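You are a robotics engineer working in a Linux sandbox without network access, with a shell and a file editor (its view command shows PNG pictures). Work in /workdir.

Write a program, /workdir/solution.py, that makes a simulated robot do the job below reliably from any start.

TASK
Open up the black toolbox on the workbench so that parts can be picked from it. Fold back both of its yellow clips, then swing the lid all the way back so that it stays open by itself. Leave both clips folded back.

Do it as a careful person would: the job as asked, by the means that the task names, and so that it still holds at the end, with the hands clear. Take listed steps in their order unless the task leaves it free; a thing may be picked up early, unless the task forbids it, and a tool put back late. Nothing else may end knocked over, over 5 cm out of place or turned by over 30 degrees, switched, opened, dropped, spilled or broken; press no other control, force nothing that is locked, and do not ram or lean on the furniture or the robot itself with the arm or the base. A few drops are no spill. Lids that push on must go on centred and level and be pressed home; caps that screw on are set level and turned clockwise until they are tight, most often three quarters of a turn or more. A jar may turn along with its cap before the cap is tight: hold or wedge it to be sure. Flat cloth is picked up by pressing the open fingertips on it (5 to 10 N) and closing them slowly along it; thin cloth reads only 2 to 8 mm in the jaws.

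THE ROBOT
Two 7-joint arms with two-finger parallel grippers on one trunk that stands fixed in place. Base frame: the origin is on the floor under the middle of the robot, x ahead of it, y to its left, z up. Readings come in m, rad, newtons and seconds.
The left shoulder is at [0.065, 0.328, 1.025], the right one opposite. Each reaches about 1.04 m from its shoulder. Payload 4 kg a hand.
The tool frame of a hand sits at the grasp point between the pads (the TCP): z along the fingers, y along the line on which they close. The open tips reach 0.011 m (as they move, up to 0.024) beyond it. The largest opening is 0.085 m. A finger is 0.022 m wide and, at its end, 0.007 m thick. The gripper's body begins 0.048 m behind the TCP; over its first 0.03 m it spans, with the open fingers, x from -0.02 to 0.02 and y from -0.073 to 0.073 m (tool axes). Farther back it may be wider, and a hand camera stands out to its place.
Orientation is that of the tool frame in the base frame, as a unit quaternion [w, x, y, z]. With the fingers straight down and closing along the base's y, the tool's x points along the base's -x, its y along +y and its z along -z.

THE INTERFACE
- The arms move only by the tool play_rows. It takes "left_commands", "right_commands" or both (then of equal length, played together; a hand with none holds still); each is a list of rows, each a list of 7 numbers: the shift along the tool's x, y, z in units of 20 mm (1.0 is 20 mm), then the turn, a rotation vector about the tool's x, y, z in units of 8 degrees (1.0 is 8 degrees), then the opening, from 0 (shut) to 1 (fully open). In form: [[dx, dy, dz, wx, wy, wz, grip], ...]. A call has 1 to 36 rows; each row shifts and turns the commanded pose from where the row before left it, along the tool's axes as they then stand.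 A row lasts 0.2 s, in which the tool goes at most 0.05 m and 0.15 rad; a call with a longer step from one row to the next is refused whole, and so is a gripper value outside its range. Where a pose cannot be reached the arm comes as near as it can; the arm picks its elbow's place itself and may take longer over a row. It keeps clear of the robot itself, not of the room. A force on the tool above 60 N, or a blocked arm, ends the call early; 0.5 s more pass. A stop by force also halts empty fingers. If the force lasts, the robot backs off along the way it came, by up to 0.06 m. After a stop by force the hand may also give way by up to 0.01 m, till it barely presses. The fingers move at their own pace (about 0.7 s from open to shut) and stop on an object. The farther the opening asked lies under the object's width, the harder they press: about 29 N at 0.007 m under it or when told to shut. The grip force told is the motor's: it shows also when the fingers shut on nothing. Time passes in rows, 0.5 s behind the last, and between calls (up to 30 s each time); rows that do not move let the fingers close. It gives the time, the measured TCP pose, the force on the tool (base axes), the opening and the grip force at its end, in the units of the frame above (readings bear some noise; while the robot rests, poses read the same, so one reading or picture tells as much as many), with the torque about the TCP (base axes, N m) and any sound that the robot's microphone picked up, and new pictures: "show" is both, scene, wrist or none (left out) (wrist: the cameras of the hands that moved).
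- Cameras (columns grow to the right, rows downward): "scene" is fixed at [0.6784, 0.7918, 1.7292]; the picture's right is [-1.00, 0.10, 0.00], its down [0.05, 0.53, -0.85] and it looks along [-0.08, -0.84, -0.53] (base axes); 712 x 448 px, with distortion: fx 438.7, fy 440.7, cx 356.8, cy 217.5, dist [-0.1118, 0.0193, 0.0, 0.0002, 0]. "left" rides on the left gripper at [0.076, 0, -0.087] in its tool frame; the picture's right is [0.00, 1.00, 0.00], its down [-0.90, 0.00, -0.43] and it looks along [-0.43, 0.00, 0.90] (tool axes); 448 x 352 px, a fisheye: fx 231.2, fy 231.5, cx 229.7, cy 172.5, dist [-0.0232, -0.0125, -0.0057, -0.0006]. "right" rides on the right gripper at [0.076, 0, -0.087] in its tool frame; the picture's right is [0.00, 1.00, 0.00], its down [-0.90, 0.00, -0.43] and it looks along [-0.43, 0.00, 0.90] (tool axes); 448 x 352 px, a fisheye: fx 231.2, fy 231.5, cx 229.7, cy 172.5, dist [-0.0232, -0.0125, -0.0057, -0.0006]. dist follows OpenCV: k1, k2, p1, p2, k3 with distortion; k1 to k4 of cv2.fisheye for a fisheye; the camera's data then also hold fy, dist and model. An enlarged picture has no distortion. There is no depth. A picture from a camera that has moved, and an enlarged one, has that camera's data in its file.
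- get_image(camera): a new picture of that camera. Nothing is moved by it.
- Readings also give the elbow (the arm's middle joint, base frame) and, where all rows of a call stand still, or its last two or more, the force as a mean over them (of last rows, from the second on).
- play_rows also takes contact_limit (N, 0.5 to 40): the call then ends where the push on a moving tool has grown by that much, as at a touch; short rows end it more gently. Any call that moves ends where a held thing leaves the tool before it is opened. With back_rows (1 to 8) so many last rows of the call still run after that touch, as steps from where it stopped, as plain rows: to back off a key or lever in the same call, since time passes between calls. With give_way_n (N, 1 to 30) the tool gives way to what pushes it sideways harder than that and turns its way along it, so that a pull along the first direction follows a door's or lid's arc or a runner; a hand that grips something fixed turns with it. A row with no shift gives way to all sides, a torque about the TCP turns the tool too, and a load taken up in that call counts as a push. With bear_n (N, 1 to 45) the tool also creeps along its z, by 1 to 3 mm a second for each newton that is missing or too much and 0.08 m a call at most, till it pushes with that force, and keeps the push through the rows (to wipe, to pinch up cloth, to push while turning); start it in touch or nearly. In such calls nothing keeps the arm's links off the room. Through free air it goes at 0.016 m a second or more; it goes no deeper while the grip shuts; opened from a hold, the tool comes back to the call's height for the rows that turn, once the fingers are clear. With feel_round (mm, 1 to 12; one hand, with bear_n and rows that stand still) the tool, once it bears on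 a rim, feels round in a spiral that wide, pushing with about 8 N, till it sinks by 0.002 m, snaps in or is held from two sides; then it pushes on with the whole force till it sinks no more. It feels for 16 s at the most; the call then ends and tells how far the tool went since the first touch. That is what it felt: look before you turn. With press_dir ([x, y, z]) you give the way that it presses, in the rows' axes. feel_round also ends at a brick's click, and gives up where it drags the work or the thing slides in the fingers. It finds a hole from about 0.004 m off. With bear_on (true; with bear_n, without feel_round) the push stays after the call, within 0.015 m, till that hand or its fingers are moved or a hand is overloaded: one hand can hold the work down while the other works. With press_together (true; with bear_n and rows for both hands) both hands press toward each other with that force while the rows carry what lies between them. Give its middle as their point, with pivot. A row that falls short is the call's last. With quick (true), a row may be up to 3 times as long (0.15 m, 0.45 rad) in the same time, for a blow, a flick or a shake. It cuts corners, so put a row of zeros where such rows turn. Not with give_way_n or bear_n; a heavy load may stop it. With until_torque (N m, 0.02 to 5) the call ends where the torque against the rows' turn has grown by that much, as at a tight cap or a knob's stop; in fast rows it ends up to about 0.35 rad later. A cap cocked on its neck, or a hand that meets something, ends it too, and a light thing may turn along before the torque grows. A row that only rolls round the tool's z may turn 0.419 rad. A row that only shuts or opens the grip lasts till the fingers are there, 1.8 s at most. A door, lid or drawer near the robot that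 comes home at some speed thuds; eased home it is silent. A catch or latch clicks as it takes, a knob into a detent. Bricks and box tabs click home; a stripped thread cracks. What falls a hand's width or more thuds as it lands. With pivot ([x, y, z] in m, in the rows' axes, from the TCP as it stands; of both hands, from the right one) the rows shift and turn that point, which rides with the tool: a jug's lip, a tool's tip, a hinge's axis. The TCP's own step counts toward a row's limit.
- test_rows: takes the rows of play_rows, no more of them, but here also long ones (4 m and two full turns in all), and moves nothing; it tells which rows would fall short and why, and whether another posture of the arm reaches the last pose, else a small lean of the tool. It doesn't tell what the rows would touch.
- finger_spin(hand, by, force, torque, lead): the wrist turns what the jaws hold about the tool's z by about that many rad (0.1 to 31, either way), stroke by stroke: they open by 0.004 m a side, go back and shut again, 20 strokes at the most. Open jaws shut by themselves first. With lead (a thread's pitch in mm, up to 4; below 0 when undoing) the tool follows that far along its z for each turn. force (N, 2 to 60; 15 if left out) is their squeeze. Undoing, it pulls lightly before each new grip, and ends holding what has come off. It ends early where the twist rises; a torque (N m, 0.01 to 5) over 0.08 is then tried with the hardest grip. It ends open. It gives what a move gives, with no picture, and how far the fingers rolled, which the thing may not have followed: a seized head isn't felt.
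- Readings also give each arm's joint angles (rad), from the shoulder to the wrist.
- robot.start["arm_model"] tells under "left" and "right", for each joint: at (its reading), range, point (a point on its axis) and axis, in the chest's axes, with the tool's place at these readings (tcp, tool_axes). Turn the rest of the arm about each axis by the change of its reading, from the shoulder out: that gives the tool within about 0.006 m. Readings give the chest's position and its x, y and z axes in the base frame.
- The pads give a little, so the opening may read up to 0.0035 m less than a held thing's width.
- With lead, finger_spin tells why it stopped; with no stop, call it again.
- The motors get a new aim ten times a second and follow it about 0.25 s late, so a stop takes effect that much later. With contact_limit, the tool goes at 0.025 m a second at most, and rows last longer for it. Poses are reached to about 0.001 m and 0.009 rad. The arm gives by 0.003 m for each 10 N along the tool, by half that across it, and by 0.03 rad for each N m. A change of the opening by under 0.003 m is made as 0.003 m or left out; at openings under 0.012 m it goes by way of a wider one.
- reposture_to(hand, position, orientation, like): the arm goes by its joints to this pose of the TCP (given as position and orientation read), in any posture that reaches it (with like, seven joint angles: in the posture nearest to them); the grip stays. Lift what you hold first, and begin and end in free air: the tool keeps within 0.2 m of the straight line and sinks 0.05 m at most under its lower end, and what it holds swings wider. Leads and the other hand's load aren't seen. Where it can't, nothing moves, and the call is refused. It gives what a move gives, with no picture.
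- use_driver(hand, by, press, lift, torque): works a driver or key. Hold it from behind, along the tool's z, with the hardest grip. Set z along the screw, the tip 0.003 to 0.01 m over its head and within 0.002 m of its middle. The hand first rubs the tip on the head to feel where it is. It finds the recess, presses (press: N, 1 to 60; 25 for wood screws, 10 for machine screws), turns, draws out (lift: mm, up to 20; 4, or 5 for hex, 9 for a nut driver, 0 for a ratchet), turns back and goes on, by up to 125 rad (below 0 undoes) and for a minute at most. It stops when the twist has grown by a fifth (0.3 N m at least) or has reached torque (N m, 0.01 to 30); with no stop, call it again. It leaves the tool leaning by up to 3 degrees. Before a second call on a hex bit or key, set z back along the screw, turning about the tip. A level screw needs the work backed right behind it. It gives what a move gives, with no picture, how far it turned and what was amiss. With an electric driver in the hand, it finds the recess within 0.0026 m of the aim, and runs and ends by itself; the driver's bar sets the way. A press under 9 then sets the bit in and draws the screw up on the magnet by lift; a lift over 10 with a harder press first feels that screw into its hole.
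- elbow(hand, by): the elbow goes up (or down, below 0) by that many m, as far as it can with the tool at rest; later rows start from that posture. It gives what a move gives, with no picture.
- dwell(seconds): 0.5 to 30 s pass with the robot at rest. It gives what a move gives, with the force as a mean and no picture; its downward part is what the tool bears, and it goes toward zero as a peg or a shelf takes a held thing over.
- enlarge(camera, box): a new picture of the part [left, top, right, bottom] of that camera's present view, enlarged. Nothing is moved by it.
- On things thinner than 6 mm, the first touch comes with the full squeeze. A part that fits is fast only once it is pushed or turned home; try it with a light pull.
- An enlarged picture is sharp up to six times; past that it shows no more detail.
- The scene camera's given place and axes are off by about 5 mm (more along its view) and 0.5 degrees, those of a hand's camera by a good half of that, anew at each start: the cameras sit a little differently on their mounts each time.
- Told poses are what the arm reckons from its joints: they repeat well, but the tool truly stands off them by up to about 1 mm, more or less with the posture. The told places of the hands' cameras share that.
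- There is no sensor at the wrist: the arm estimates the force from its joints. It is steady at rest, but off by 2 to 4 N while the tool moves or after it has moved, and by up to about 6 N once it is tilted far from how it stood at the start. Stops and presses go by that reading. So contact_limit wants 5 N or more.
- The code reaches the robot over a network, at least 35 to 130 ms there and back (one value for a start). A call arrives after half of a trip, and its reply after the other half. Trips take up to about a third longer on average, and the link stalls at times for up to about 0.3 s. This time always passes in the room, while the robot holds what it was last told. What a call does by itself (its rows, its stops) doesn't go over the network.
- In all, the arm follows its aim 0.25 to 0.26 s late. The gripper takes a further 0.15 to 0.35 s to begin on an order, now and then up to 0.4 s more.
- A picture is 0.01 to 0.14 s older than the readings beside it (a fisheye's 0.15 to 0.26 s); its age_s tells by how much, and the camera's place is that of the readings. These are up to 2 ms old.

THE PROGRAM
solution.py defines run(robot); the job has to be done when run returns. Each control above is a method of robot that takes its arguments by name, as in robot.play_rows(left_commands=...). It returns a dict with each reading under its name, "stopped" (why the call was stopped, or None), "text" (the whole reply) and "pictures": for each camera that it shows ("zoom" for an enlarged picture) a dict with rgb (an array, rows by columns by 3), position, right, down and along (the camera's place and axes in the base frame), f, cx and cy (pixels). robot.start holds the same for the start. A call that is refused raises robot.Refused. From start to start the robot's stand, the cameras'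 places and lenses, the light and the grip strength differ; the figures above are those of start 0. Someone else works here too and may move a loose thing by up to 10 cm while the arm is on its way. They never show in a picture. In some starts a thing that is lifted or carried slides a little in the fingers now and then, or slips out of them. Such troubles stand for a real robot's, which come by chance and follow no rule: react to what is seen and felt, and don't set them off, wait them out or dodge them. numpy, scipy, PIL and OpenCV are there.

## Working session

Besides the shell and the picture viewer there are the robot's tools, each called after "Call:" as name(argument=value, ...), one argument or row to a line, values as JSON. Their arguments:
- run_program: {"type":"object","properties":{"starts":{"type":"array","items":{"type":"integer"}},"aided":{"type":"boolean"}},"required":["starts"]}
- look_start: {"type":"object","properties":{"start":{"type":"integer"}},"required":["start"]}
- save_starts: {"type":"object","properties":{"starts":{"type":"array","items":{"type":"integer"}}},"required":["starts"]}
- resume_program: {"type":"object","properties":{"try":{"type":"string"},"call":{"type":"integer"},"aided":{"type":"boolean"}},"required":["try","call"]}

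Start 0 reads:
time_s: 0.0
left_position: [0.3741, 0.336, 1.1289]
left_orientation: [0.001, -0.001, 1.0, 0.0]
left_contact_force: [0.0, 0.0, 0.0]
left_torque: [0.0, 0.0, 0.0]
left_gripper_width: 0.0853
left_gripper_force: 0.0
left_joint angles: [1.904, -0.581, 1.162, 1.62, 0.538, 1.747, 2.435]
left_elbow: [0.1419, 0.541, 1.3799]
right_position: [0.3731, -0.336, 1.129]
right_orientation: [-0.001, 0.0, 1.0, 0.001]
right_contact_force: [0.0, 0.0, 0.0]
right_torque: [0.0, 0.0, 0.0]
right_gripper_width: 0.0853
right_gripper_force: 0.1
right_joint angles: [2.039, -0.735, 1.047, 1.618, 0.651, 1.876, 2.238]
right_elbow: [0.1931, -0.5739, 1.3411]
chest position: [-0.0, 0.0002, 1.0247]
chest axes: [[1.0, 0.0, 0.0], [0.0, 1.0, 0.0], [0.0, 0.0, 1.0]]
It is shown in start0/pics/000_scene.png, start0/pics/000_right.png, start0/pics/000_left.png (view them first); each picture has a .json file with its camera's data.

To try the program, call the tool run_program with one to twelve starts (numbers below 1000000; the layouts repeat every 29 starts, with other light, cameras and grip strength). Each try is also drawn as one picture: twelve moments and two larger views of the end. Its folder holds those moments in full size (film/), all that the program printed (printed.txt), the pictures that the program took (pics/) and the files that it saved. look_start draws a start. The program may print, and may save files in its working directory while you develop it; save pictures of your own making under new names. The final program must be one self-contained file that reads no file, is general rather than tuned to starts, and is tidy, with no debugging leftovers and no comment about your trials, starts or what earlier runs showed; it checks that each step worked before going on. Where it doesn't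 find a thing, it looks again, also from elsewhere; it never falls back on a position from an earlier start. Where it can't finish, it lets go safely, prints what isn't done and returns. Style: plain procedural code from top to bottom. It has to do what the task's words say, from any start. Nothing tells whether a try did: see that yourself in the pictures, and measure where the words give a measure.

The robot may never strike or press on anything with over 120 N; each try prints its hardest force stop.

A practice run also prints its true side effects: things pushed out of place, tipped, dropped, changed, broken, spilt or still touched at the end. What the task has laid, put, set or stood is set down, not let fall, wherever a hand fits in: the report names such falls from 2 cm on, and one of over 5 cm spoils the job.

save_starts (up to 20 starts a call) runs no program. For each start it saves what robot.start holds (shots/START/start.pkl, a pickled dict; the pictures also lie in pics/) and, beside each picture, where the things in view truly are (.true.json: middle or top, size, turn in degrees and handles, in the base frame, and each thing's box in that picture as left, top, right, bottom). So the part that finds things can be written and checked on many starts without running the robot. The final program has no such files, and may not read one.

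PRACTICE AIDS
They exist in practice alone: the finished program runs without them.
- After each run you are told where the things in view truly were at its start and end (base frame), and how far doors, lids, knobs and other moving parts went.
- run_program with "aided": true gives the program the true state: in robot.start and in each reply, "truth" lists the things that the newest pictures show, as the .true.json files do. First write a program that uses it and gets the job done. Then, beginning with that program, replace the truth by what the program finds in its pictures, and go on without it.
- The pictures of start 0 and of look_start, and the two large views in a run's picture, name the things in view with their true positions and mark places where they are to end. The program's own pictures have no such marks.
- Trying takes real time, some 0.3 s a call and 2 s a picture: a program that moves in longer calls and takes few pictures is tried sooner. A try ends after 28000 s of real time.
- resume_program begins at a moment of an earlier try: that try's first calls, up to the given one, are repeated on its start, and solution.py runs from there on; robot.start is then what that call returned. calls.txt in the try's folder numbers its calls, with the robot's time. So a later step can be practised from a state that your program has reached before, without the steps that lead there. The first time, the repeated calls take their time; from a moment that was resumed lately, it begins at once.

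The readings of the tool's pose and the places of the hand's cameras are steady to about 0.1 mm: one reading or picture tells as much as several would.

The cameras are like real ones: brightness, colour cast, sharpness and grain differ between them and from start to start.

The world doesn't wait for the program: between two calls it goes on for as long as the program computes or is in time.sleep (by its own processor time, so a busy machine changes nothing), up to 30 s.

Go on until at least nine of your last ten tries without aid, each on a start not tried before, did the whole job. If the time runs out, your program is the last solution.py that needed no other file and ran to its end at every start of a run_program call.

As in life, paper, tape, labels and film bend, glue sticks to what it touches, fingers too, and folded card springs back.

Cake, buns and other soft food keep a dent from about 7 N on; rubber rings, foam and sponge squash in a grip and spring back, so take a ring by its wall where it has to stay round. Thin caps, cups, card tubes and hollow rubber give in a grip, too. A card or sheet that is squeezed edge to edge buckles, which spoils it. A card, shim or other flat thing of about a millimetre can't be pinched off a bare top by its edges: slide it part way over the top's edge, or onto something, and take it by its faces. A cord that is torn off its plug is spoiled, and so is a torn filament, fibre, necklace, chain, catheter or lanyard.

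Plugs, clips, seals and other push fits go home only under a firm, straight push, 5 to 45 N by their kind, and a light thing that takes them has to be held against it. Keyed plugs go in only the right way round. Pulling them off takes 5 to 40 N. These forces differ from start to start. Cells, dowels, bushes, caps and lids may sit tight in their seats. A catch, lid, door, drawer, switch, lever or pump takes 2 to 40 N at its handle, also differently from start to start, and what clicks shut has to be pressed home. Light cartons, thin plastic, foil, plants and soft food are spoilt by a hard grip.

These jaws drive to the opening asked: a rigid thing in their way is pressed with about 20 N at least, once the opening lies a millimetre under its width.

```bash
cd /workdir; ls -laR . | head -50; cat start0/pics/*.json
```

```text
.:
total 16
drwxr-xr-x  4 agent agent 4096 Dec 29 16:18 .
drwxr-xr-x 22 root  root  4096 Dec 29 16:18 ..
drwxr-xr-x  2 agent agent 4096 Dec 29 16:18 pics
drwxr-xr-x  3 agent agent 4096 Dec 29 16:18 start0

./pics:
total 8
drwxr-xr-x 2 agent agent 4096 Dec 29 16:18 .
drwxr-xr-x 4 agent agent 4096 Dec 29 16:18 ..

./start0:
total 12
drwxr-xr-x 3 agent agent 4096 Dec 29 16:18 .
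drwxr-xr-x 4 agent agent 4096 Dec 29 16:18 ..
drwxr-xr-x 2 agent agent 4096 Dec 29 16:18 pics

./start0/pics:
total 824
drwxr-xr-x 2 agent agent   4096 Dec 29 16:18 .
drwxr-xr-x 3 agent agent   4096 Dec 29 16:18 ..
-rw-r--r-- 1 agent agent    273 Jan  1  1970 000_left.json
-rw-r--r-- 1 agent agent 184634 Jan  1  1970 000_left.png
-rw-r--r-- 1 agent agent    275 Jan  1  1970 000_right.json
-rw-r--r-- 1 agent agent 185275 Jan  1  1970 000_right.png
-rw-r--r-- 1 agent agent    272 Jan  1  1970 000_scene.json
-rw-r--r-- 1 agent agent 442726 Jan  1  1970 000_scene.png
{"position": [0.2974, 0.3355, 1.2154], "right": [-0.0014, 1.0, 0.0014], "down": [0.9023, 0.0007, 0.4311], "along": [0.4311, 0.002, -0.9023], "f": 231.2, "cx": 229.7, "cy": 172.5, "fy": 231.5, "dist": [-0.0232, -0.0125, -0.0057, -0.0006], "model": "fisheye", "age_s": 0.221}{"position": [0.2968, -0.3365, 1.2159], "right": [-0.0001, 1.0, 0.002], "down": [0.9036, -0.0008, 0.4284], "along": [0.4284, 0.0018, -0.9036], "f": 231.2, "cx": 229.7, "cy": 172.5, "fy": 231.5, "dist": [-0.0232, -0.0125, -0.0057, -0.0006], "model": "fisheye", "age_s": 0.252}{"position": [0.6784, 0.7918, 1.7292], "right": [-0.9954, 0.0955, 0.0], "down": [0.051, 0.5312, -0.8457], "along": [-0.0808, -0.8418, -0.5337], "f": 438.7, "cx": 356.8, "cy": 217.5, "fy": 440.7, "dist": [-0.1118, 0.0193, 0.0, 0.0002, 0], "model": "radial", "age_s": 0.078}
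```

View /workdir/start0/pics/000_scene.png

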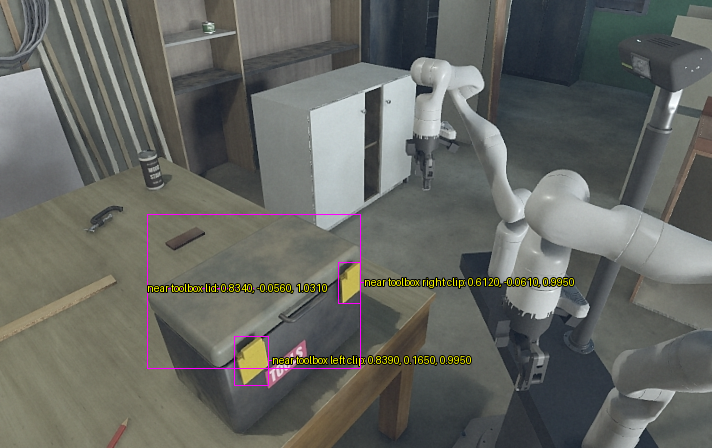

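View /workdir/start0/pics/000_right.png

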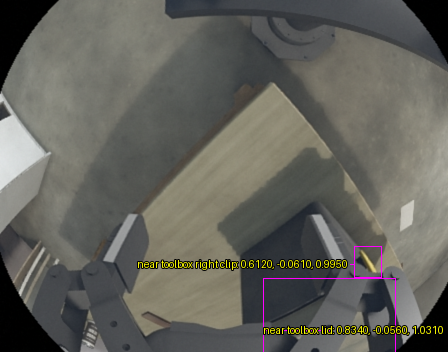

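View /workdir/start0/pics/000_left.png

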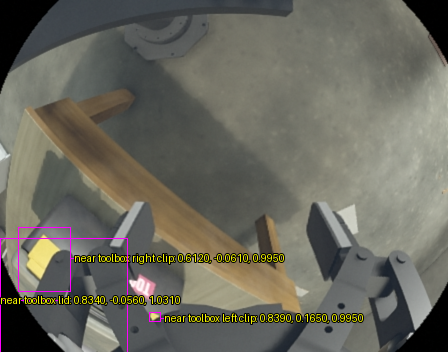

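Call:
save_starts(
  starts=[0,1,2,3,4,5,6,7,8,9,10,11,12,13,14,15,16,17,18,19],
)

```text
shots/0: start.pkl, pics/000_scene.true.json, pics/000_right.true.json, pics/000_left.true.json
shots/1: start.pkl, pics/000_scene.true.json, pics/000_right.true.json, pics/000_left.true.json
shots/2: start.pkl, pics/000_scene.true.json, pics/000_right.true.json, pics/000_left.true.json
shots/3: start.pkl, pics/000_scene.true.json, pics/000_right.true.json, pics/000_left.true.json
shots/4: start.pkl, pics/000_scene.true.json, pics/000_right.true.json, pics/000_left.true.json
shots/5: start.pkl, pics/000_scene.true.json, pics/000_right.true.json, pics/000_left.true.json
shots/6: start.pkl, pics/000_scene.true.json, pics/000_right.true.json, pics/000_left.true.json
shots/7: start.pkl, pics/000_scene.true.json, pics/000_right.true.json, pics/000_left.true.json
shots/8: start.pkl, pics/000_scene.true.json, pics/000_right.true.json, pics/000_left.true.json
shots/9: start.pkl, pics/000_scene.true.json, pics/000_right.true.json, pics/000_left.true.json
shots/10: start.pkl, pics/000_scene.true.json, pics/000_right.true.json, pics/000_left.true.json
shots/11: start.pkl, pics/000_scene.true.json, pics/000_right.true.json, pics/000_left.true.json
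shots/12: start.pkl, pics/000_scene.true.json, pics/000_right.true.json, pics/000_left.true.json
shots/13: start.pkl, pics/000_scene.true.json, pics/000_right.true.json, pics/000_left.true.json
shots/14: start.pkl, pics/000_scene.true.json, pics/000_right.true.json, pics/000_left.true.json
shots/15: start.pkl, pics/000_scene.true.json, pics/000_right.true.json, pics/000_left.true.json
shots/16: start.pkl, pics/000_scene.true.json, pics/000_right.true.json, pics/000_left.true.json
shots/17: start.pkl, pics/000_scene.true.json, pics/000_right.true.json, pics/000_left.true.json
shots/18: start.pkl, pics/000_scene.true.json, pics/000_right.true.json, pics/000_left.true.json
shots/19: start.pkl, pics/000_scene.true.json, pics/000_right.true.json, pics/000_left.true.json
```

Call:
save_starts(
  starts=[20,21,22,23,24,25,26,27,28,29,30,31,32,33,34,35,36,37,38,39],
)

```text
shots/20: start.pkl, pics/000_scene.true.json, pics/000_right.true.json, pics/000_left.true.json
shots/21: start.pkl, pics/000_scene.true.json, pics/000_right.true.json, pics/000_left.true.json
shots/22: start.pkl, pics/000_scene.true.json, pics/000_right.true.json, pics/000_left.true.json
shots/23: start.pkl, pics/000_scene.true.json, pics/000_right.true.json, pics/000_left.true.json
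shots/24: start.pkl, pics/000_scene.true.json, pics/000_right.true.json, pics/000_left.true.json
shots/25: start.pkl, pics/000_scene.true.json, pics/000_right.true.json, pics/000_left.true.json
shots/26: start.pkl, pics/000_scene.true.json, pics/000_right.true.json, pics/000_left.true.json
shots/27: start.pkl, pics/000_scene.true.json, pics/000_right.true.json, pics/000_left.true.json
shots/28: start.pkl, pics/000_scene.true.json, pics/000_right.true.json, pics/000_left.true.json
shots/29: start.pkl, pics/000_scene.true.json, pics/000_right.true.json, pics/000_left.true.json
shots/30: start.pkl, pics/000_scene.true.json, pics/000_right.true.json, pics/000_left.true.json
shots/31: start.pkl, pics/000_scene.true.json, pics/000_right.true.json, pics/000_left.true.json
shots/32: start.pkl, pics/000_scene.true.json, pics/000_right.true.json, pics/000_left.true.json
shots/33: start.pkl, pics/000_scene.true.json, pics/000_right.true.json, pics/000_left.true.json
shots/34: start.pkl, pics/000_scene.true.json, pics/000_right.true.json, pics/000_left.true.json
shots/35: start.pkl, pics/000_scene.true.json, pics/000_right.true.json, pics/000_left.true.json
shots/36: start.pkl, pics/000_scene.true.json, pics/000_right.true.json, pics/000_left.true.json
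shots/37: start.pkl, pics/000_scene.true.json, pics/000_right.true.json, pics/000_left.true.json
shots/38: start.pkl, pics/000_scene.true.json, pics/000_right.true.json, pics/000_left.true.json
shots/39: start.pkl, pics/000_scene.true.json, pics/000_right.true.json, pics/000_left.true.json
```

```bash
cd /workdir; ls shots/0 shots/0/pics; cat shots/0/pics/000_scene.true.json; echo; python3 -c "
import pickle
d=pickle.load(open('shots/0/start.pkl','rb'))
for k,v in d.items():
    if k=='pictures':
        for c,p in v.items(): print(c,{a:(b if a!='rgb' else b.shape) for a,b in p.items()})
    else: print(k,v)
"; nproc; free -g; python3 -V; pip list 2>/dev/null
```

```text
shots/0:
pics
start.pkl

shots/0/pics:
000_left.json
000_left.png
000_left.true.json
000_right.json
000_right.png
000_right.true.json
000_scene.json
000_scene.png
000_scene.true.json
{"time_s": 0.0, "things": [{"name": "near toolbox left clip", "centre": [0.839, 0.165, 0.995], "handles": [[0.834, 0.17, 1.034]], "moves": "turns", "axis": [-0.71, -0.71, 0.0], "pivot": [0.846, 0.158, 0.95], "now": 0.0, "shut_open": [0.0, 100.0], "box": [234, 336, 268, 385]}, {"name": "near toolbox right clip", "centre": [0.612, -0.061, 0.995], "handles": [[0.608, -0.056, 1.034]], "moves": "turns", "axis": [-0.71, -0.71, 0.0], "pivot": [0.62, -0.069, 0.95], "now": 0.0, "shut_open": [0.0, 100.0], "box": [338, 262, 360, 303]}, {"name": "near toolbox lid", "centre": [0.834, -0.056, 1.031], "handles": [[0.715, 0.063, 1.032]], "moves": "turns", "axis": [0.71, 0.71, 0.0], "pivot": [0.933, -0.156, 1.001], "now": -0.0, "shut_open": [0.0, 105.0], "box": [147, 214, 360, 368]}]}
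stopped None
text time_s: 0.0
left_position: [0.3741, 0.336, 1.1289]
left_orientation: [0.001, -0.001, 1.0, 0.0]
left_contact_force: [0.0, 0.0, 0.0]
left_torque: [0.0, 0.0, 0.0]
left_gripper_width: 0.0853
left_gripper_force: 0.0
left_joint angles: [1.904, -0.581, 1.162, 1.62, 0.538, 1.747, 2.435]
left_elbow: [0.1419, 0.541, 1.3799]
right_position: [0.3731, -0.336, 1.129]
right_orientation: [-0.001, 0.0, 1.0, 0.001]
right_contact_force: [0.0, 0.0, 0.0]
right_torque: [0.0, 0.0, 0.0]
right_gripper_width: 0.0853
right_gripper_force: 0.1
right_joint angles: [2.039, -0.735, 1.047, 1.618, 0.651, 1.876, 2.238]
right_elbow: [0.1931, -0.5739, 1.3411]
chest position: [-0.0, 0.0002, 1.0247]
chest axes: [[1.0, 0.0, 0.0], [0.0, 1.0, 0.0], [0.0, 0.0, 1.0]]
time_s 0.0
left_position [0.3741, 0.336, 1.1289]
left_orientation [0.001, -0.001, 1.0, 0.0]
left_contact_force [0.0, 0.0, 0.0]
left_torque [0.0, 0.0, 0.0]
left_gripper_width 0.0853
left_gripper_force 0.0
left_joint angles [1.904, -0.581, 1.162, 1.62, 0.538, 1.747, 2.435]
left_elbow [0.1419, 0.541, 1.3799]
right_position [0.3731, -0.336, 1.129]
right_orientation [-0.001, 0.0, 1.0, 0.001]
right_contact_force [0.0, 0.0, 0.0]
right_torque [0.0, 0.0, 0.0]
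right_gripper_width 0.0853
right_gripper_force 0.1
right_joint angles [2.039, -0.735, 1.047, 1.618, 0.651, 1.876, 2.238]
right_elbow [0.1931, -0.5739, 1.3411]
chest position [-0.0, 0.0002, 1.0247]
chest axes [[1.0, 0.0, 0.0], [0.0, 1.0, 0.0], [0.0, 0.0, 1.0]]
scene {'position': array([0.6784, 0.7918, 1.7292]), 'right': array([-0.9954,  0.0955,  0.    ]), 'down': array([ 0.051 ,  0.5312, -0.8457]), 'along': array([-0.0808, -0.8418, -0.5337]), 'f': 438.7, 'cx': 356.8, 'cy': 217.5, 'fy': 440.7, 'dist': array([-0.1118,  0.0193,  0.    ,  0.0002,  0.    ]), 'model': 'radial', 'age_s': 0.078, 'rgb': (448, 712, 3)}
right {'position': array([ 0.2968, -0.3365,  1.2159]), 'right': array([-1.e-04,  1.e+00,  2.e-03]), 'down': array([ 9.036e-01, -8.000e-04,  4.284e-01]), 'along': array([ 0.4284,  0.0018, -0.9036]), 'f': 231.2, 'cx': 229.7, 'cy': 172.5, 'fy': 231.5, 'dist': array([-0.0232, -0.0125, -0.0057, -0.0006]), 'model': 'fisheye', 'age_s': 0.252, 'rgb': (352, 448, 3)}
left {'position': array([0.2974, 0.3355, 1.2154]), 'right': array([-0.0014,  1.    ,  0.0014]), 'down': array([9.023e-01, 7.000e-04, 4.311e-01]), 'along': array([ 0.4311,  0.002 , -0.9023]), 'f': 231.2, 'cx': 229.7, 'cy': 172.5, 'fy': 231.5, 'dist': array([-0.0232, -0.0125, -0.0057, -0.0006]), 'model': 'fisheye', 'age_s': 0.221, 'rgb': (352, 448, 3)}
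arm_model {'left': {'at': [1.90346, -0.58067, 1.16169, 1.61984, 0.53756, 1.7476, 2.43473], 'range': [[-3.05433, 3.05433], [-2.19911, 2.19911], [-3.05433, 3.05433], [0.03491, 2.53073], [-3.05433, 3.05433], [-2.04204, 2.04204], [-3.05433, 3.05433]], 'point': [[0.06, 0.33, -0.1284], [0.0651, 0.3282, 0.0], [0.1088, 0.4353, 0.1759], [0.1425, 0.5405, 0.355], [0.2946, 0.4037, 0.3951], [0.3738, 0.3359, 0.4138], [0.3739, 0.3357, 0.2464]], 'axis': [[0.0, 0.0, -1.0], [0.9452, -0.3265, 0.0], [0.1791, 0.5185, 0.8361], [0.6264, 0.5952, -0.5033], [0.7489, -0.6386, 0.1769], [0.6487, 0.761, 0.0007], [0.0012, -0.0001, -1.0]], 'slides': [False, False, False, False, False, False, False], 'tcp': [0.3741, 0.3357, 0.1043], 'tool_axes': [[-1.0, -0.001, -0.0012], [-0.001, 1.0, -0.0001], [0.0012, -0.0001, -1.0]]}, 'right': {'at': [2.03889, -0.73496, 1.0479, 1.61827, 0.65188, 1.87553, 2.23786], 'range': [[-3.05433, 3.05433], [-2.19911, 2.19911], [-3.05433, 3.05433], [0.03491, 2.53073], [-3.05433, 3.05433], [-2.04204, 2.04204], [-3.05433, 3.05433]], 'point': [[0.06, -0.33, -0.1284], [0.0648, -0.3276, 0.0], [0.1341, -0.4506, 0.1561], [0.1931, -0.5743, 0.3159], [0.3116, -0.4159, 0.3819], [0.374, -0.3364, 0.4136], [0.3735, -0.3362, 0.2462]], 'axis': [[0.0, 0.0, 1.0], [-0.8924, -0.4512, 0.0], [-0.3025, 0.5984, -0.7419], [-0.7357, 0.3483, 0.5809], [-0.591, -0.7491, -0.2993], [-0.7856, 0.6187, 0.0026], [0.0025, -0.001, 1.0]], 'slides': [False, False, False, False, False, False, False], 'tcp': [0.3731, -0.336, 0.1041], 'tool_axes': [[-1.0, 0.0, 0.0026], [0.0, 1.0, 0.001], [-0.0025, 0.001, -1.0]]}}
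2
               total        used        free      shared  buff/cache   available
Mem:               3           0           3           0           0           3
Swap:              0           0           0
Python 3.13.15
```

```bash
cd /workdir; cat > truths.py <<'E'
import json,numpy as np,pickle
for s in range(40):
    t=json.load(open(f'shots/{s}/pics/000_scene.true.json'))['things']
    d=pickle.load(open(f'shots/{s}/start.pkl','rb'))
    print(s,np.round(d['left_position'],2),np.round(d['right_position'],2),d['pictures']['scene']['position'],d['pictures']['scene']['f'])
    for x in t:
        print('   ',x['name'],x.get('centre'),x.get('handles'),x.get('axis'),x.get('pivot'),x.get('shut_open'),x.get('now'))
E
python3 truths.py
python3 -c "
from PIL import Image
import pickle
for k in range(0,40,12):
    M=Image.new('RGB',(712*3,448*4))
    for i in range(12):
        s=k+i
        if s>=40: break
        d=pickle.load(open(f'shots/{s}/start.pkl','rb'))
        M.paste(Image.fromarray(d['pictures']['scene']['rgb']),(712*(i%3),448*(i//3)))
    M.save(f'pics/m{k}.png')
"
```

```text
0 [0.37 0.34 1.13] [ 0.37 -0.34  1.13] [0.6784 0.7918 1.7292] 438.7
    near toolbox left clip [0.839, 0.165, 0.995] [[0.834, 0.17, 1.034]] [-0.71, -0.71, 0.0] [0.846, 0.158, 0.95] [0.0, 100.0] 0.0
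    near toolbox right clip [0.612, -0.061, 0.995] [[0.608, -0.056, 1.034]] [-0.71, -0.71, 0.0] [0.62, -0.069, 0.95] [0.0, 100.0] 0.0
    near toolbox lid [0.834, -0.056, 1.031] [[0.715, 0.063, 1.032]] [0.71, 0.71, 0.0] [0.933, -0.156, 1.001] [0.0, 105.0] -0.0
1 [0.37 0.34 1.13] [ 0.37 -0.34  1.13] [1.0656 0.225  1.8534] 472.5
    near toolbox left clip [0.697, 0.165, 0.995] [[0.693, 0.17, 1.034]] [-0.71, -0.71, 0.0] [0.705, 0.158, 0.95] [0.0, 100.0] 0.0
    near toolbox right clip [0.471, -0.061, 0.995] [[0.466, -0.056, 1.034]] [-0.71, -0.71, 0.0] [0.479, -0.069, 0.95] [0.0, 100.0] 0.0
    near toolbox lid [0.692, -0.056, 1.031] [[0.573, 0.063, 1.032]] [0.71, 0.71, 0.0] [0.792, -0.156, 1.001] [0.0, 105.0] -0.0
2 [0.37 0.34 1.13] [ 0.37 -0.34  1.13] [0.9774 0.4779 1.829 ] 431.5
    near toolbox left clip [0.733, 0.201, 0.995] [[0.728, 0.205, 1.034]] [-0.71, -0.71, 0.0] [0.74, 0.193, 0.95] [0.0, 100.0] 0.0
    near toolbox right clip [0.506, -0.026, 0.995] [[0.502, -0.021, 1.034]] [-0.71, -0.71, 0.0] [0.514, -0.033, 0.95] [0.0, 100.0] 0.0
    near toolbox lid [0.728, -0.021, 1.031] [[0.609, 0.098, 1.032]] [0.71, 0.71, 0.0] [0.827, -0.12, 1.001] [0.0, 105.0] -0.0
3 [0.37 0.34 1.13] [ 0.37 -0.34  1.13] [1.2674 0.3897 2.167 ] 559.4
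    near toolbox left clip [0.768, 0.165, 0.995] [[0.763, 0.17, 1.034]] [-0.71, -0.71, 0.0] [0.776, 0.158, 0.95] [0.0, 100.0] 0.0
    near toolbox right clip [0.542, -0.061, 0.995] [[0.537, -0.056, 1.034]] [-0.71, -0.71, 0.0] [0.549, -0.069, 0.95] [0.0, 100.0] 0.0
    near toolbox lid [0.763, -0.056, 1.031] [[0.644, 0.063, 1.032]] [0.71, 0.71, 0.0] [0.863, -0.156, 1.001] [0.0, 105.0] -0.0
4 [0.37 0.34 1.13] [ 0.37 -0.33  1.13] [1.0507 0.2828 1.9779] 497.4
    near toolbox left clip [0.839, 0.165, 0.995] [[0.834, 0.17, 1.034]] [-0.71, -0.71, 0.0] [0.846, 0.158, 0.95] [0.0, 100.0] 0.0
    near toolbox right clip [0.612, -0.061, 0.995] [[0.608, -0.056, 1.034]] [-0.71, -0.71, 0.0] [0.62, -0.069, 0.95] [0.0, 100.0] 0.0
    near toolbox lid [0.834, -0.056, 1.031] [[0.715, 0.063, 1.032]] [0.71, 0.71, 0.0] [0.933, -0.156, 1.001] [0.0, 105.0] -0.0
5 [0.37 0.34 1.13] [ 0.37 -0.34  1.13] [0.8937 0.3411 1.9447] 468.8
    near toolbox left clip [0.697, 0.165, 0.995] [[0.693, 0.17, 1.034]] [-0.71, -0.71, 0.0] [0.705, 0.158, 0.95] [0.0, 100.0] 0.0
    near toolbox right clip [0.471, -0.061, 0.995] [[0.466, -0.056, 1.034]] [-0.71, -0.71, 0.0] [0.479, -0.069, 0.95] [0.0, 100.0] 0.0
    near toolbox lid [0.692, -0.056, 1.031] [[0.573, 0.063, 1.032]] [0.71, 0.71, 0.0] [0.792, -0.156, 1.001] [0.0, 105.0] -0.0
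6 [0.37 0.34 1.13] [ 0.37 -0.34  1.13] [1.0221 0.3518 1.8741] 452.7
    near toolbox left clip [0.733, 0.201, 0.995] [[0.728, 0.205, 1.034]] [-0.71, -0.71, 0.0] [0.74, 0.193, 0.95] [0.0, 100.0] 0.0
    near toolbox right clip [0.506, -0.026, 0.995] [[0.502, -0.021, 1.034]] [-0.71, -0.71, 0.0] [0.514, -0.033, 0.95] [0.0, 100.0] 0.0
    near toolbox lid [0.728, -0.021, 1.031] [[0.609, 0.098, 1.032]] [0.71, 0.71, 0.0] [0.827, -0.12, 1.001] [0.0, 105.0] -0.0
7 [0.37 0.34 1.13] [ 0.37 -0.34  1.13] [0.785  0.7297 1.7085] 419.8
    near toolbox left clip [0.768, 0.165, 0.995] [[0.763, 0.17, 1.034]] [-0.71, -0.71, 0.0] [0.776, 0.158, 0.95] [0.0, 100.0] 0.0
    near toolbox right clip [0.542, -0.061, 0.995] [[0.537, -0.056, 1.034]] [-0.71, -0.71, 0.0] [0.549, -0.069, 0.95] [0.0, 100.0] 0.0
    near toolbox lid [0.763, -0.056, 1.031] [[0.644, 0.063, 1.032]] [0.71, 0.71, 0.0] [0.863, -0.156, 1.001] [0.0, 105.0] -0.0
8 [0.37 0.34 1.13] [ 0.37 -0.34  1.13] [1.1052 0.2447 1.9489] 499.2
    near toolbox left clip [0.839, 0.165, 0.995] [[0.834, 0.17, 1.034]] [-0.71, -0.71, 0.0] [0.846, 0.158, 0.95] [0.0, 100.0] 0.0
    near toolbox right clip [0.612, -0.061, 0.995] [[0.608, -0.056, 1.034]] [-0.71, -0.71, 0.0] [0.62, -0.069, 0.95] [0.0, 100.0] 0.0
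    near toolbox lid [0.834, -0.056, 1.031] [[0.715, 0.063, 1.032]] [0.71, 0.71, 0.0] [0.933, -0.156, 1.001] [0.0, 105.0] -0.0
9 [0.37 0.34 1.13] [ 0.37 -0.34  1.13] [0.4928 1.0065 1.9699] 559.4
    near toolbox left clip [0.697, 0.165, 0.995] [[0.693, 0.17, 1.034]] [-0.71, -0.71, 0.0] [0.705, 0.158, 0.95] [0.0, 100.0] 0.0
    near toolbox right clip [0.471, -0.061, 0.995] [[0.466, -0.056, 1.034]] [-0.71, -0.71, 0.0] [0.479, -0.069, 0.95] [0.0, 100.0] 0.0
    near toolbox lid [0.692, -0.056, 1.031] [[0.573, 0.063, 1.032]] [0.71, 0.71, 0.0] [0.792, -0.156, 1.001] [0.0, 105.0] -0.0
10 [0.37 0.34 1.13] [ 0.37 -0.34  1.13] [0.959  0.3284 1.9373] 473.0
    near toolbox left clip [0.733, 0.201, 0.995] [[0.728, 0.205, 1.034]] [-0.71, -0.71, 0.0] [0.74, 0.193, 0.95] [0.0, 100.0] 0.0
    near toolbox right clip [0.506, -0.026, 0.995] [[0.502, -0.021, 1.034]] [-0.71, -0.71, 0.0] [0.514, -0.033, 0.95] [0.0, 100.0] 0.0
    near toolbox lid [0.728, -0.021, 1.031] [[0.609, 0.098, 1.032]] [0.71, 0.71, 0.0] [0.827, -0.12, 1.001] [0.0, 105.0] -0.0
11 [0.37 0.34 1.13] [ 0.37 -0.34  1.13] [1.2499 0.4934 2.1303] 559.4
    near toolbox left clip [0.768, 0.165, 0.995] [[0.763, 0.17, 1.034]] [-0.71, -0.71, 0.0] [0.776, 0.158, 0.95] [0.0, 100.0] 0.0
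    near toolbox right clip [0.542, -0.061, 0.995] [[0.537, -0.056, 1.034]] [-0.71, -0.71, 0.0] [0.549, -0.069, 0.95] [0.0, 100.0] 0.0
    near toolbox lid [0.763, -0.056, 1.031] [[0.644, 0.063, 1.032]] [0.71, 0.71, 0.0] [0.863, -0.156, 1.001] [0.0, 105.0] -0.0
12 [0.37 0.34 1.13] [ 0.37 -0.34  1.13] [1.0267 0.3325 1.9737] 492.4
    near toolbox left clip [0.839, 0.165, 0.995] [[0.834, 0.17, 1.034]] [-0.71, -0.71, 0.0] [0.846, 0.158, 0.95] [0.0, 100.0] 0.0
    near toolbox right clip [0.612, -0.061, 0.995] [[0.608, -0.056, 1.034]] [-0.71, -0.71, 0.0] [0.62, -0.069, 0.95] [0.0, 100.0] 0.0
    near toolbox lid [0.834, -0.056, 1.031] [[0.715, 0.063, 1.032]] [0.71, 0.71, 0.0] [0.933, -0.156, 1.001] [0.0, 105.0] -0.0
13 [0.37 0.34 1.13] [ 0.37 -0.34  1.13] [0.5519 0.7042 1.7823] 427.3
    near toolbox left clip [0.697, 0.165, 0.995] [[0.693, 0.17, 1.034]] [-0.71, -0.71, 0.0] [0.705, 0.158, 0.95] [0.0, 100.0] 0.0
    near toolbox right clip [0.471, -0.061, 0.995] [[0.466, -0.056, 1.034]] [-0.71, -0.71, 0.0] [0.479, -0.069, 0.95] [0.0, 100.0] 0.0
    near toolbox lid [0.692, -0.056, 1.031] [[0.573, 0.063, 1.032]] [0.71, 0.71, 0.0] [0.792, -0.156, 1.001] [0.0, 105.0] -0.0
14 [0.37 0.34 1.13] [ 0.37 -0.34  1.13] [1.1585 0.2546 2.2658] 559.4
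    near toolbox left clip [0.733, 0.201, 0.995] [[0.728, 0.205, 1.034]] [-0.71, -0.71, 0.0] [0.74, 0.193, 0.95] [0.0, 100.0] 0.0
    near toolbox right clip [0.506, -0.026, 0.995] [[0.502, -0.021, 1.034]] [-0.71, -0.71, 0.0] [0.514, -0.033, 0.95] [0.0, 100.0] 0.0
    near toolbox lid [0.728, -0.021, 1.031] [[0.609, 0.098, 1.032]] [0.71, 0.71, 0.0] [0.827, -0.12, 1.001] [0.0, 105.0] -0.0
15 [0.37 0.34 1.13] [ 0.37 -0.34  1.13] [1.2962 0.2636 2.1872] 559.4
    near toolbox left clip [0.768, 0.165, 0.995] [[0.763, 0.17, 1.034]] [-0.71, -0.71, 0.0] [0.776, 0.158, 0.95] [0.0, 100.0] 0.0
    near toolbox right clip [0.542, -0.061, 0.995] [[0.537, -0.056, 1.034]] [-0.71, -0.71, 0.0] [0.549, -0.069, 0.95] [0.0, 100.0] 0.0
    near toolbox lid [0.763, -0.056, 1.031] [[0.644, 0.063, 1.032]] [0.71, 0.71, 0.0] [0.863, -0.156, 1.001] [0.0, 105.0] -0.0
16 [0.37 0.34 1.13] [ 0.37 -0.34  1.13] [0.9028 0.3856 1.9469] 462.4
    near toolbox left clip [0.733, 0.201, 0.995] [[0.728, 0.205, 1.034]] [-0.71, -0.71, 0.0] [0.74, 0.193, 0.95] [0.0, 100.0] 0.0
    near toolbox right clip [0.506, -0.026, 0.995] [[0.502, -0.021, 1.034]] [-0.71, -0.71, 0.0] [0.514, -0.033, 0.95] [0.0, 100.0] 0.0
    near toolbox lid [0.728, -0.021, 1.031] [[0.609, 0.098, 1.032]] [0.71, 0.71, 0.0] [0.827, -0.12, 1.001] [0.0, 105.0] -0.0
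17 [0.37 0.34 1.13] [ 0.37 -0.34  1.13] [1.0252 0.3237 1.9163] 469.6
    near toolbox left clip [0.768, 0.165, 0.995] [[0.763, 0.17, 1.034]] [-0.71, -0.71, 0.0] [0.776, 0.158, 0.95] [0.0, 100.0] 0.0
    near toolbox right clip [0.542, -0.061, 0.995] [[0.537, -0.056, 1.034]] [-0.71, -0.71, 0.0] [0.549, -0.069, 0.95] [0.0, 100.0] 0.0
    near toolbox lid [0.763, -0.056, 1.031] [[0.644, 0.063, 1.032]] [0.71, 0.71, 0.0] [0.863, -0.156, 1.001] [0.0, 105.0] -0.0
18 [0.37 0.34 1.13] [ 0.37 -0.34  1.13] [1.109  0.3402 1.7892] 442.4
    near toolbox left clip [0.733, 0.201, 0.995] [[0.728, 0.205, 1.034]] [-0.71, -0.71, 0.0] [0.74, 0.193, 0.95] [0.0, 100.0] 0.0
    near toolbox right clip [0.506, -0.026, 0.995] [[0.502, -0.021, 1.034]] [-0.71, -0.71, 0.0] [0.514, -0.033, 0.95] [0.0, 100.0] 0.0
    near toolbox lid [0.728, -0.021, 1.031] [[0.609, 0.098, 1.032]] [0.71, 0.71, 0.0] [0.827, -0.12, 1.001] [0.0, 105.0] -0.0
19 [0.37 0.34 1.13] [ 0.37 -0.34  1.13] [0.9855 0.3231 1.9474] 479.8
    near toolbox left clip [0.768, 0.165, 0.995] [[0.763, 0.17, 1.034]] [-0.71, -0.71, 0.0] [0.776, 0.158, 0.95] [0.0, 100.0] 0.0
    near toolbox right clip [0.542, -0.061, 0.995] [[0.537, -0.056, 1.034]] [-0.71, -0.71, 0.0] [0.549, -0.069, 0.95] [0.0, 100.0] 0.0
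    near toolbox lid [0.763, -0.056, 1.031] [[0.644, 0.063, 1.032]] [0.71, 0.71, 0.0] [0.863, -0.156, 1.001] [0.0, 105.0] -0.0
20 [0.37 0.34 1.13] [ 0.37 -0.34  1.13] [0.9751 0.3201 1.929 ] 472.1
    near toolbox left clip [0.733, 0.201, 0.995] [[0.728, 0.205, 1.034]] [-0.71, -0.71, 0.0] [0.74, 0.193, 0.95] [0.0, 100.0] 0.0
    near toolbox right clip [0.506, -0.026, 0.995] [[0.502, -0.021, 1.034]] [-0.71, -0.71, 0.0] [0.514, -0.033, 0.95] [0.0, 100.0] 0.0
    near toolbox lid [0.728, -0.021, 1.031] [[0.609, 0.098, 1.032]] [0.71, 0.71, 0.0] [0.827, -0.12, 1.001] [0.0, 105.0] -0.0
21 [0.37 0.34 1.13] [ 0.37 -0.34  1.13] [1.0607 0.3505 1.8705] 459.0
    near toolbox left clip [0.768, 0.165, 0.995] [[0.763, 0.17, 1.034]] [-0.71, -0.71, 0.0] [0.776, 0.158, 0.95] [0.0, 100.0] 0.0
    near toolbox right clip [0.542, -0.061, 0.995] [[0.537, -0.056, 1.034]] [-0.71, -0.71, 0.0] [0.549, -0.069, 0.95] [0.0, 100.0] 0.0
    near toolbox lid [0.763, -0.056, 1.031] [[0.644, 0.063, 1.032]] [0.71, 0.71, 0.0] [0.863, -0.156, 1.001] [0.0, 105.0] -0.0
22 [0.37 0.34 1.13] [ 0.37 -0.34  1.13] [ 0.3593 -0.5279  1.9582] 559.4
    near toolbox left clip [0.733, 0.201, 0.995] [[0.728, 0.205, 1.034]] [-0.71, -0.71, 0.0] [0.74, 0.193, 0.95] [0.0, 100.0] 0.0
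    near toolbox right clip [0.506, -0.026, 0.995] [[0.502, -0.021, 1.034]] [-0.71, -0.71, 0.0] [0.514, -0.033, 0.95] [0.0, 100.0] 0.0
    near toolbox lid [0.728, -0.021, 1.031] [[0.609, 0.098, 1.032]] [0.71, 0.71, 0.0] [0.827, -0.12, 1.001] [0.0, 105.0] -0.0
23 [0.37 0.34 1.13] [ 0.37 -0.34  1.13] [0.9992 0.3686 1.9133] 466.7
    near toolbox left clip [0.768, 0.165, 0.995] [[0.763, 0.17, 1.034]] [-0.71, -0.71, 0.0] [0.776, 0.158, 0.95] [0.0, 100.0] 0.0
    near toolbox right clip [0.542, -0.061, 0.995] [[0.537, -0.056, 1.034]] [-0.71, -0.71, 0.0] [0.549, -0.069, 0.95] [0.0, 100.0] 0.0
    near toolbox lid [0.763, -0.056, 1.031] [[0.644, 0.063, 1.032]] [0.71, 0.71, 0.0] [0.863, -0.156, 1.001] [0.0, 105.0] -0.0
24 [0.37 0.34 1.13] [ 0.37 -0.34  1.13] [0.3979 0.773  1.726 ] 432.9
    near toolbox left clip [0.733, 0.201, 0.995] [[0.728, 0.205, 1.034]] [-0.71, -0.71, 0.0] [0.74, 0.193, 0.95] [0.0, 100.0] 0.0
    near toolbox right clip [0.506, -0.026, 0.995] [[0.502, -0.021, 1.034]] [-0.71, -0.71, 0.0] [0.514, -0.033, 0.95] [0.0, 100.0] 0.0
    near toolbox lid [0.728, -0.021, 1.031] [[0.609, 0.098, 1.032]] [0.71, 0.71, 0.0] [0.827, -0.12, 1.001] [0.0, 105.0] -0.0
25 [0.37 0.34 1.13] [ 0.37 -0.34  1.13] [1.0173 0.2885 1.939 ] 482.3
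    near toolbox left clip [0.768, 0.165, 0.995] [[0.763, 0.17, 1.034]] [-0.71, -0.71, 0.0] [0.776, 0.158, 0.95] [0.0, 100.0] 0.0
    near toolbox right clip [0.542, -0.061, 0.995] [[0.537, -0.056, 1.034]] [-0.71, -0.71, 0.0] [0.549, -0.069, 0.95] [0.0, 100.0] 0.0
    near toolbox lid [0.763, -0.056, 1.031] [[0.644, 0.063, 1.032]] [0.71, 0.71, 0.0] [0.863, -0.156, 1.001] [0.0, 105.0] -0.0
26 [0.37 0.34 1.13] [ 0.37 -0.34  1.13] [1.2364 0.378  2.1977] 559.4
    near toolbox left clip [0.768, 0.165, 0.995] [[0.763, 0.17, 1.034]] [-0.71, -0.71, 0.0] [0.776, 0.158, 0.95] [0.0, 100.0] 0.0
    near toolbox right clip [0.542, -0.061, 0.995] [[0.537, -0.056, 1.034]] [-0.71, -0.71, 0.0] [0.549, -0.069, 0.95] [0.0, 100.0] 0.0
    near toolbox lid [0.763, -0.056, 1.031] [[0.644, 0.063, 1.032]] [0.71, 0.71, 0.0] [0.863, -0.156, 1.001] [0.0, 105.0] -0.0
27 [0.37 0.34 1.13] [ 0.37 -0.34  1.13] [0.9387 0.2701 2.0011] 505.8
    near toolbox left clip [0.768, 0.165, 0.995] [[0.763, 0.17, 1.034]] [-0.71, -0.71, 0.0] [0.776, 0.158, 0.95] [0.0, 100.0] 0.0
    near toolbox right clip [0.542, -0.061, 0.995] [[0.537, -0.056, 1.034]] [-0.71, -0.71, 0.0] [0.549, -0.069, 0.95] [0.0, 100.0] 0.0
    near toolbox lid [0.763, -0.056, 1.031] [[0.644, 0.063, 1.032]] [0.71, 0.71, 0.0] [0.863, -0.156, 1.001] [0.0, 105.0] -0.0
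28 [0.37 0.34 1.13] [ 0.37 -0.34  1.13] [1.1492 0.3115 1.7968] 447.7
    near toolbox left clip [0.768, 0.165, 0.995] [[0.763, 0.17, 1.034]] [-0.71, -0.71, 0.0] [0.776, 0.158, 0.95] [0.0, 100.0] 0.0
    near toolbox right clip [0.542, -0.061, 0.995] [[0.537, -0.056, 1.034]] [-0.71, -0.71, 0.0] [0.549, -0.069, 0.95] [0.0, 100.0] 0.0
    near toolbox lid [0.763, -0.056, 1.031] [[0.644, 0.063, 1.032]] [0.71, 0.71, 0.0] [0.863, -0.156, 1.001] [0.0, 105.0] -0.0
29 [0.37 0.34 1.13] [ 0.37 -0.34  1.13] [1.2702 0.444  2.2058] 559.4
    near toolbox left clip [0.839, 0.165, 0.995] [[0.834, 0.17, 1.034]] [-0.71, -0.71, 0.0] [0.846, 0.158, 0.95] [0.0, 100.0] 0.0
    near toolbox right clip [0.612, -0.061, 0.995] [[0.608, -0.056, 1.034]] [-0.71, -0.71, 0.0] [0.62, -0.069, 0.95] [0.0, 100.0] 0.0
    near toolbox lid [0.834, -0.056, 1.031] [[0.715, 0.063, 1.032]] [0.71, 0.71, 0.0] [0.933, -0.156, 1.001] [0.0, 105.0] -0.0
30 [0.37 0.34 1.13] [ 0.37 -0.34  1.13] [1.1633 0.4622 2.1549] 559.4
    near toolbox left clip [0.697, 0.165, 0.995] [[0.693, 0.17, 1.034]] [-0.71, -0.71, 0.0] [0.705, 0.158, 0.95] [0.0, 100.0] 0.0
    near toolbox right clip [0.471, -0.061, 0.995] [[0.466, -0.056, 1.034]] [-0.71, -0.71, 0.0] [0.479, -0.069, 0.95] [0.0, 100.0] 0.0
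    near toolbox lid [0.692, -0.056, 1.031] [[0.573, 0.063, 1.032]] [0.71, 0.71, 0.0] [0.792, -0.156, 1.001] [0.0, 105.0] -0.0
31 [0.37 0.34 1.13] [ 0.37 -0.34  1.13] [1.0683 0.3202 1.8463] 451.1
    near toolbox left clip [0.733, 0.201, 0.995] [[0.728, 0.205, 1.034]] [-0.71, -0.71, 0.0] [0.74, 0.193, 0.95] [0.0, 100.0] 0.0
    near toolbox right clip [0.506, -0.026, 0.995] [[0.502, -0.021, 1.034]] [-0.71, -0.71, 0.0] [0.514, -0.033, 0.95] [0.0, 100.0] 0.0
    near toolbox lid [0.728, -0.021, 1.031] [[0.609, 0.098, 1.032]] [0.71, 0.71, 0.0] [0.827, -0.12, 1.001] [0.0, 105.0] -0.0
32 [0.37 0.34 1.13] [ 0.37 -0.33  1.13] [0.7756 0.7375 1.7019] 419.7
    near toolbox left clip [0.768, 0.165, 0.995] [[0.763, 0.17, 1.034]] [-0.71, -0.71, 0.0] [0.776, 0.158, 0.95] [0.0, 100.0] 0.0
    near toolbox right clip [0.542, -0.061, 0.995] [[0.537, -0.056, 1.034]] [-0.71, -0.71, 0.0] [0.549, -0.069, 0.95] [0.0, 100.0] 0.0
    near toolbox lid [0.763, -0.056, 1.031] [[0.644, 0.063, 1.032]] [0.71, 0.71, 0.0] [0.863, -0.156, 1.001] [0.0, 105.0] -0.0
33 [0.37 0.34 1.13] [ 0.37 -0.34  1.13] [1.2333 0.2994 1.7864] 447.6
    near toolbox left clip [0.839, 0.165, 0.995] [[0.834, 0.17, 1.034]] [-0.71, -0.71, 0.0] [0.846, 0.158, 0.95] [0.0, 100.0] 0.0
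    near toolbox right clip [0.612, -0.061, 0.995] [[0.608, -0.056, 1.034]] [-0.71, -0.71, 0.0] [0.62, -0.069, 0.95] [0.0, 100.0] 0.0
    near toolbox lid [0.834, -0.056, 1.031] [[0.715, 0.063, 1.032]] [0.71, 0.71, 0.0] [0.933, -0.156, 1.001] [0.0, 105.0] -0.0
34 [0.37 0.34 1.13] [ 0.37 -0.34  1.13] [0.986  0.2268 1.9259] 488.6
    near toolbox left clip [0.697, 0.165, 0.995] [[0.693, 0.17, 1.034]] [-0.71, -0.71, 0.0] [0.705, 0.158, 0.95] [0.0, 100.0] 0.0
    near toolbox right clip [0.471, -0.061, 0.995] [[0.466, -0.056, 1.034]] [-0.71, -0.71, 0.0] [0.479, -0.069, 0.95] [0.0, 100.0] 0.0
    near toolbox lid [0.692, -0.056, 1.031] [[0.573, 0.063, 1.032]] [0.71, 0.71, 0.0] [0.792, -0.156, 1.001] [0.0, 105.0] -0.0
35 [0.37 0.34 1.13] [ 0.37 -0.34  1.13] [0.9871 0.3709 1.8937] 454.7
    near toolbox left clip [0.733, 0.201, 0.995] [[0.728, 0.205, 1.034]] [-0.71, -0.71, 0.0] [0.74, 0.193, 0.95] [0.0, 100.0] 0.0
    near toolbox right clip [0.506, -0.026, 0.995] [[0.502, -0.021, 1.034]] [-0.71, -0.71, 0.0] [0.514, -0.033, 0.95] [0.0, 100.0] 0.0
    near toolbox lid [0.728, -0.021, 1.031] [[0.609, 0.098, 1.032]] [0.71, 0.71, 0.0] [0.827, -0.12, 1.001] [0.0, 105.0] -0.0
36 [0.37 0.34 1.13] [ 0.37 -0.34  1.13] [1.0597 0.3183 1.8889] 467.3
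    near toolbox left clip [0.768, 0.165, 0.995] [[0.763, 0.17, 1.034]] [-0.71, -0.71, 0.0] [0.776, 0.158, 0.95] [0.0, 100.0] 0.0
    near toolbox right clip [0.542, -0.061, 0.995] [[0.537, -0.056, 1.034]] [-0.71, -0.71, 0.0] [0.549, -0.069, 0.95] [0.0, 100.0] 0.0
    near toolbox lid [0.763, -0.056, 1.031] [[0.644, 0.063, 1.032]] [0.71, 0.71, 0.0] [0.863, -0.156, 1.001] [0.0, 105.0] -0.0
37 [0.37 0.34 1.13] [ 0.37 -0.34  1.13] [0.6263 0.7591 1.794 ] 443.2
    near toolbox left clip [0.839, 0.165, 0.995] [[0.834, 0.17, 1.034]] [-0.71, -0.71, 0.0] [0.846, 0.158, 0.95] [0.0, 100.0] 0.0
    near toolbox right clip [0.612, -0.061, 0.995] [[0.608, -0.056, 1.034]] [-0.71, -0.71, 0.0] [0.62, -0.069, 0.95] [0.0, 100.0] 0.0
    near toolbox lid [0.834, -0.056, 1.031] [[0.715, 0.063, 1.032]] [0.71, 0.71, 0.0] [0.933, -0.156, 1.001] [0.0, 105.0] -0.0
38 [0.37 0.34 1.13] [ 0.37 -0.34  1.13] [1.0977 0.2623 1.8011] 456.1
    near toolbox left clip [0.697, 0.165, 0.995] [[0.693, 0.17, 1.034]] [-0.71, -0.71, 0.0] [0.705, 0.158, 0.95] [0.0, 100.0] 0.0
    near toolbox right clip [0.471, -0.061, 0.995] [[0.466, -0.056, 1.034]] [-0.71, -0.71, 0.0] [0.479, -0.069, 0.95] [0.0, 100.0] 0.0
    near toolbox lid [0.692, -0.056, 1.031] [[0.573, 0.063, 1.032]] [0.71, 0.71, 0.0] [0.792, -0.156, 1.001] [0.0, 105.0] -0.0
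39 [0.37 0.34 1.13] [ 0.37 -0.34  1.13] [0.9742 0.1357 1.986 ] 557.2
    near toolbox left clip [0.733, 0.201, 0.995] [[0.728, 0.205, 1.034]] [-0.71, -0.71, 0.0] [0.74, 0.193, 0.95] [0.0, 100.0] 0.0
    near toolbox right clip [0.506, -0.026, 0.995] [[0.502, -0.021, 1.034]] [-0.71, -0.71, 0.0] [0.514, -0.033, 0.95] [0.0, 100.0] 0.0
    near toolbox lid [0.728, -0.021, 1.031] [[0.609, 0.098, 1.032]] [0.71, 0.71, 0.0] [0.827, -0.12, 1.001] [0.0, 105.0] -0.0
```

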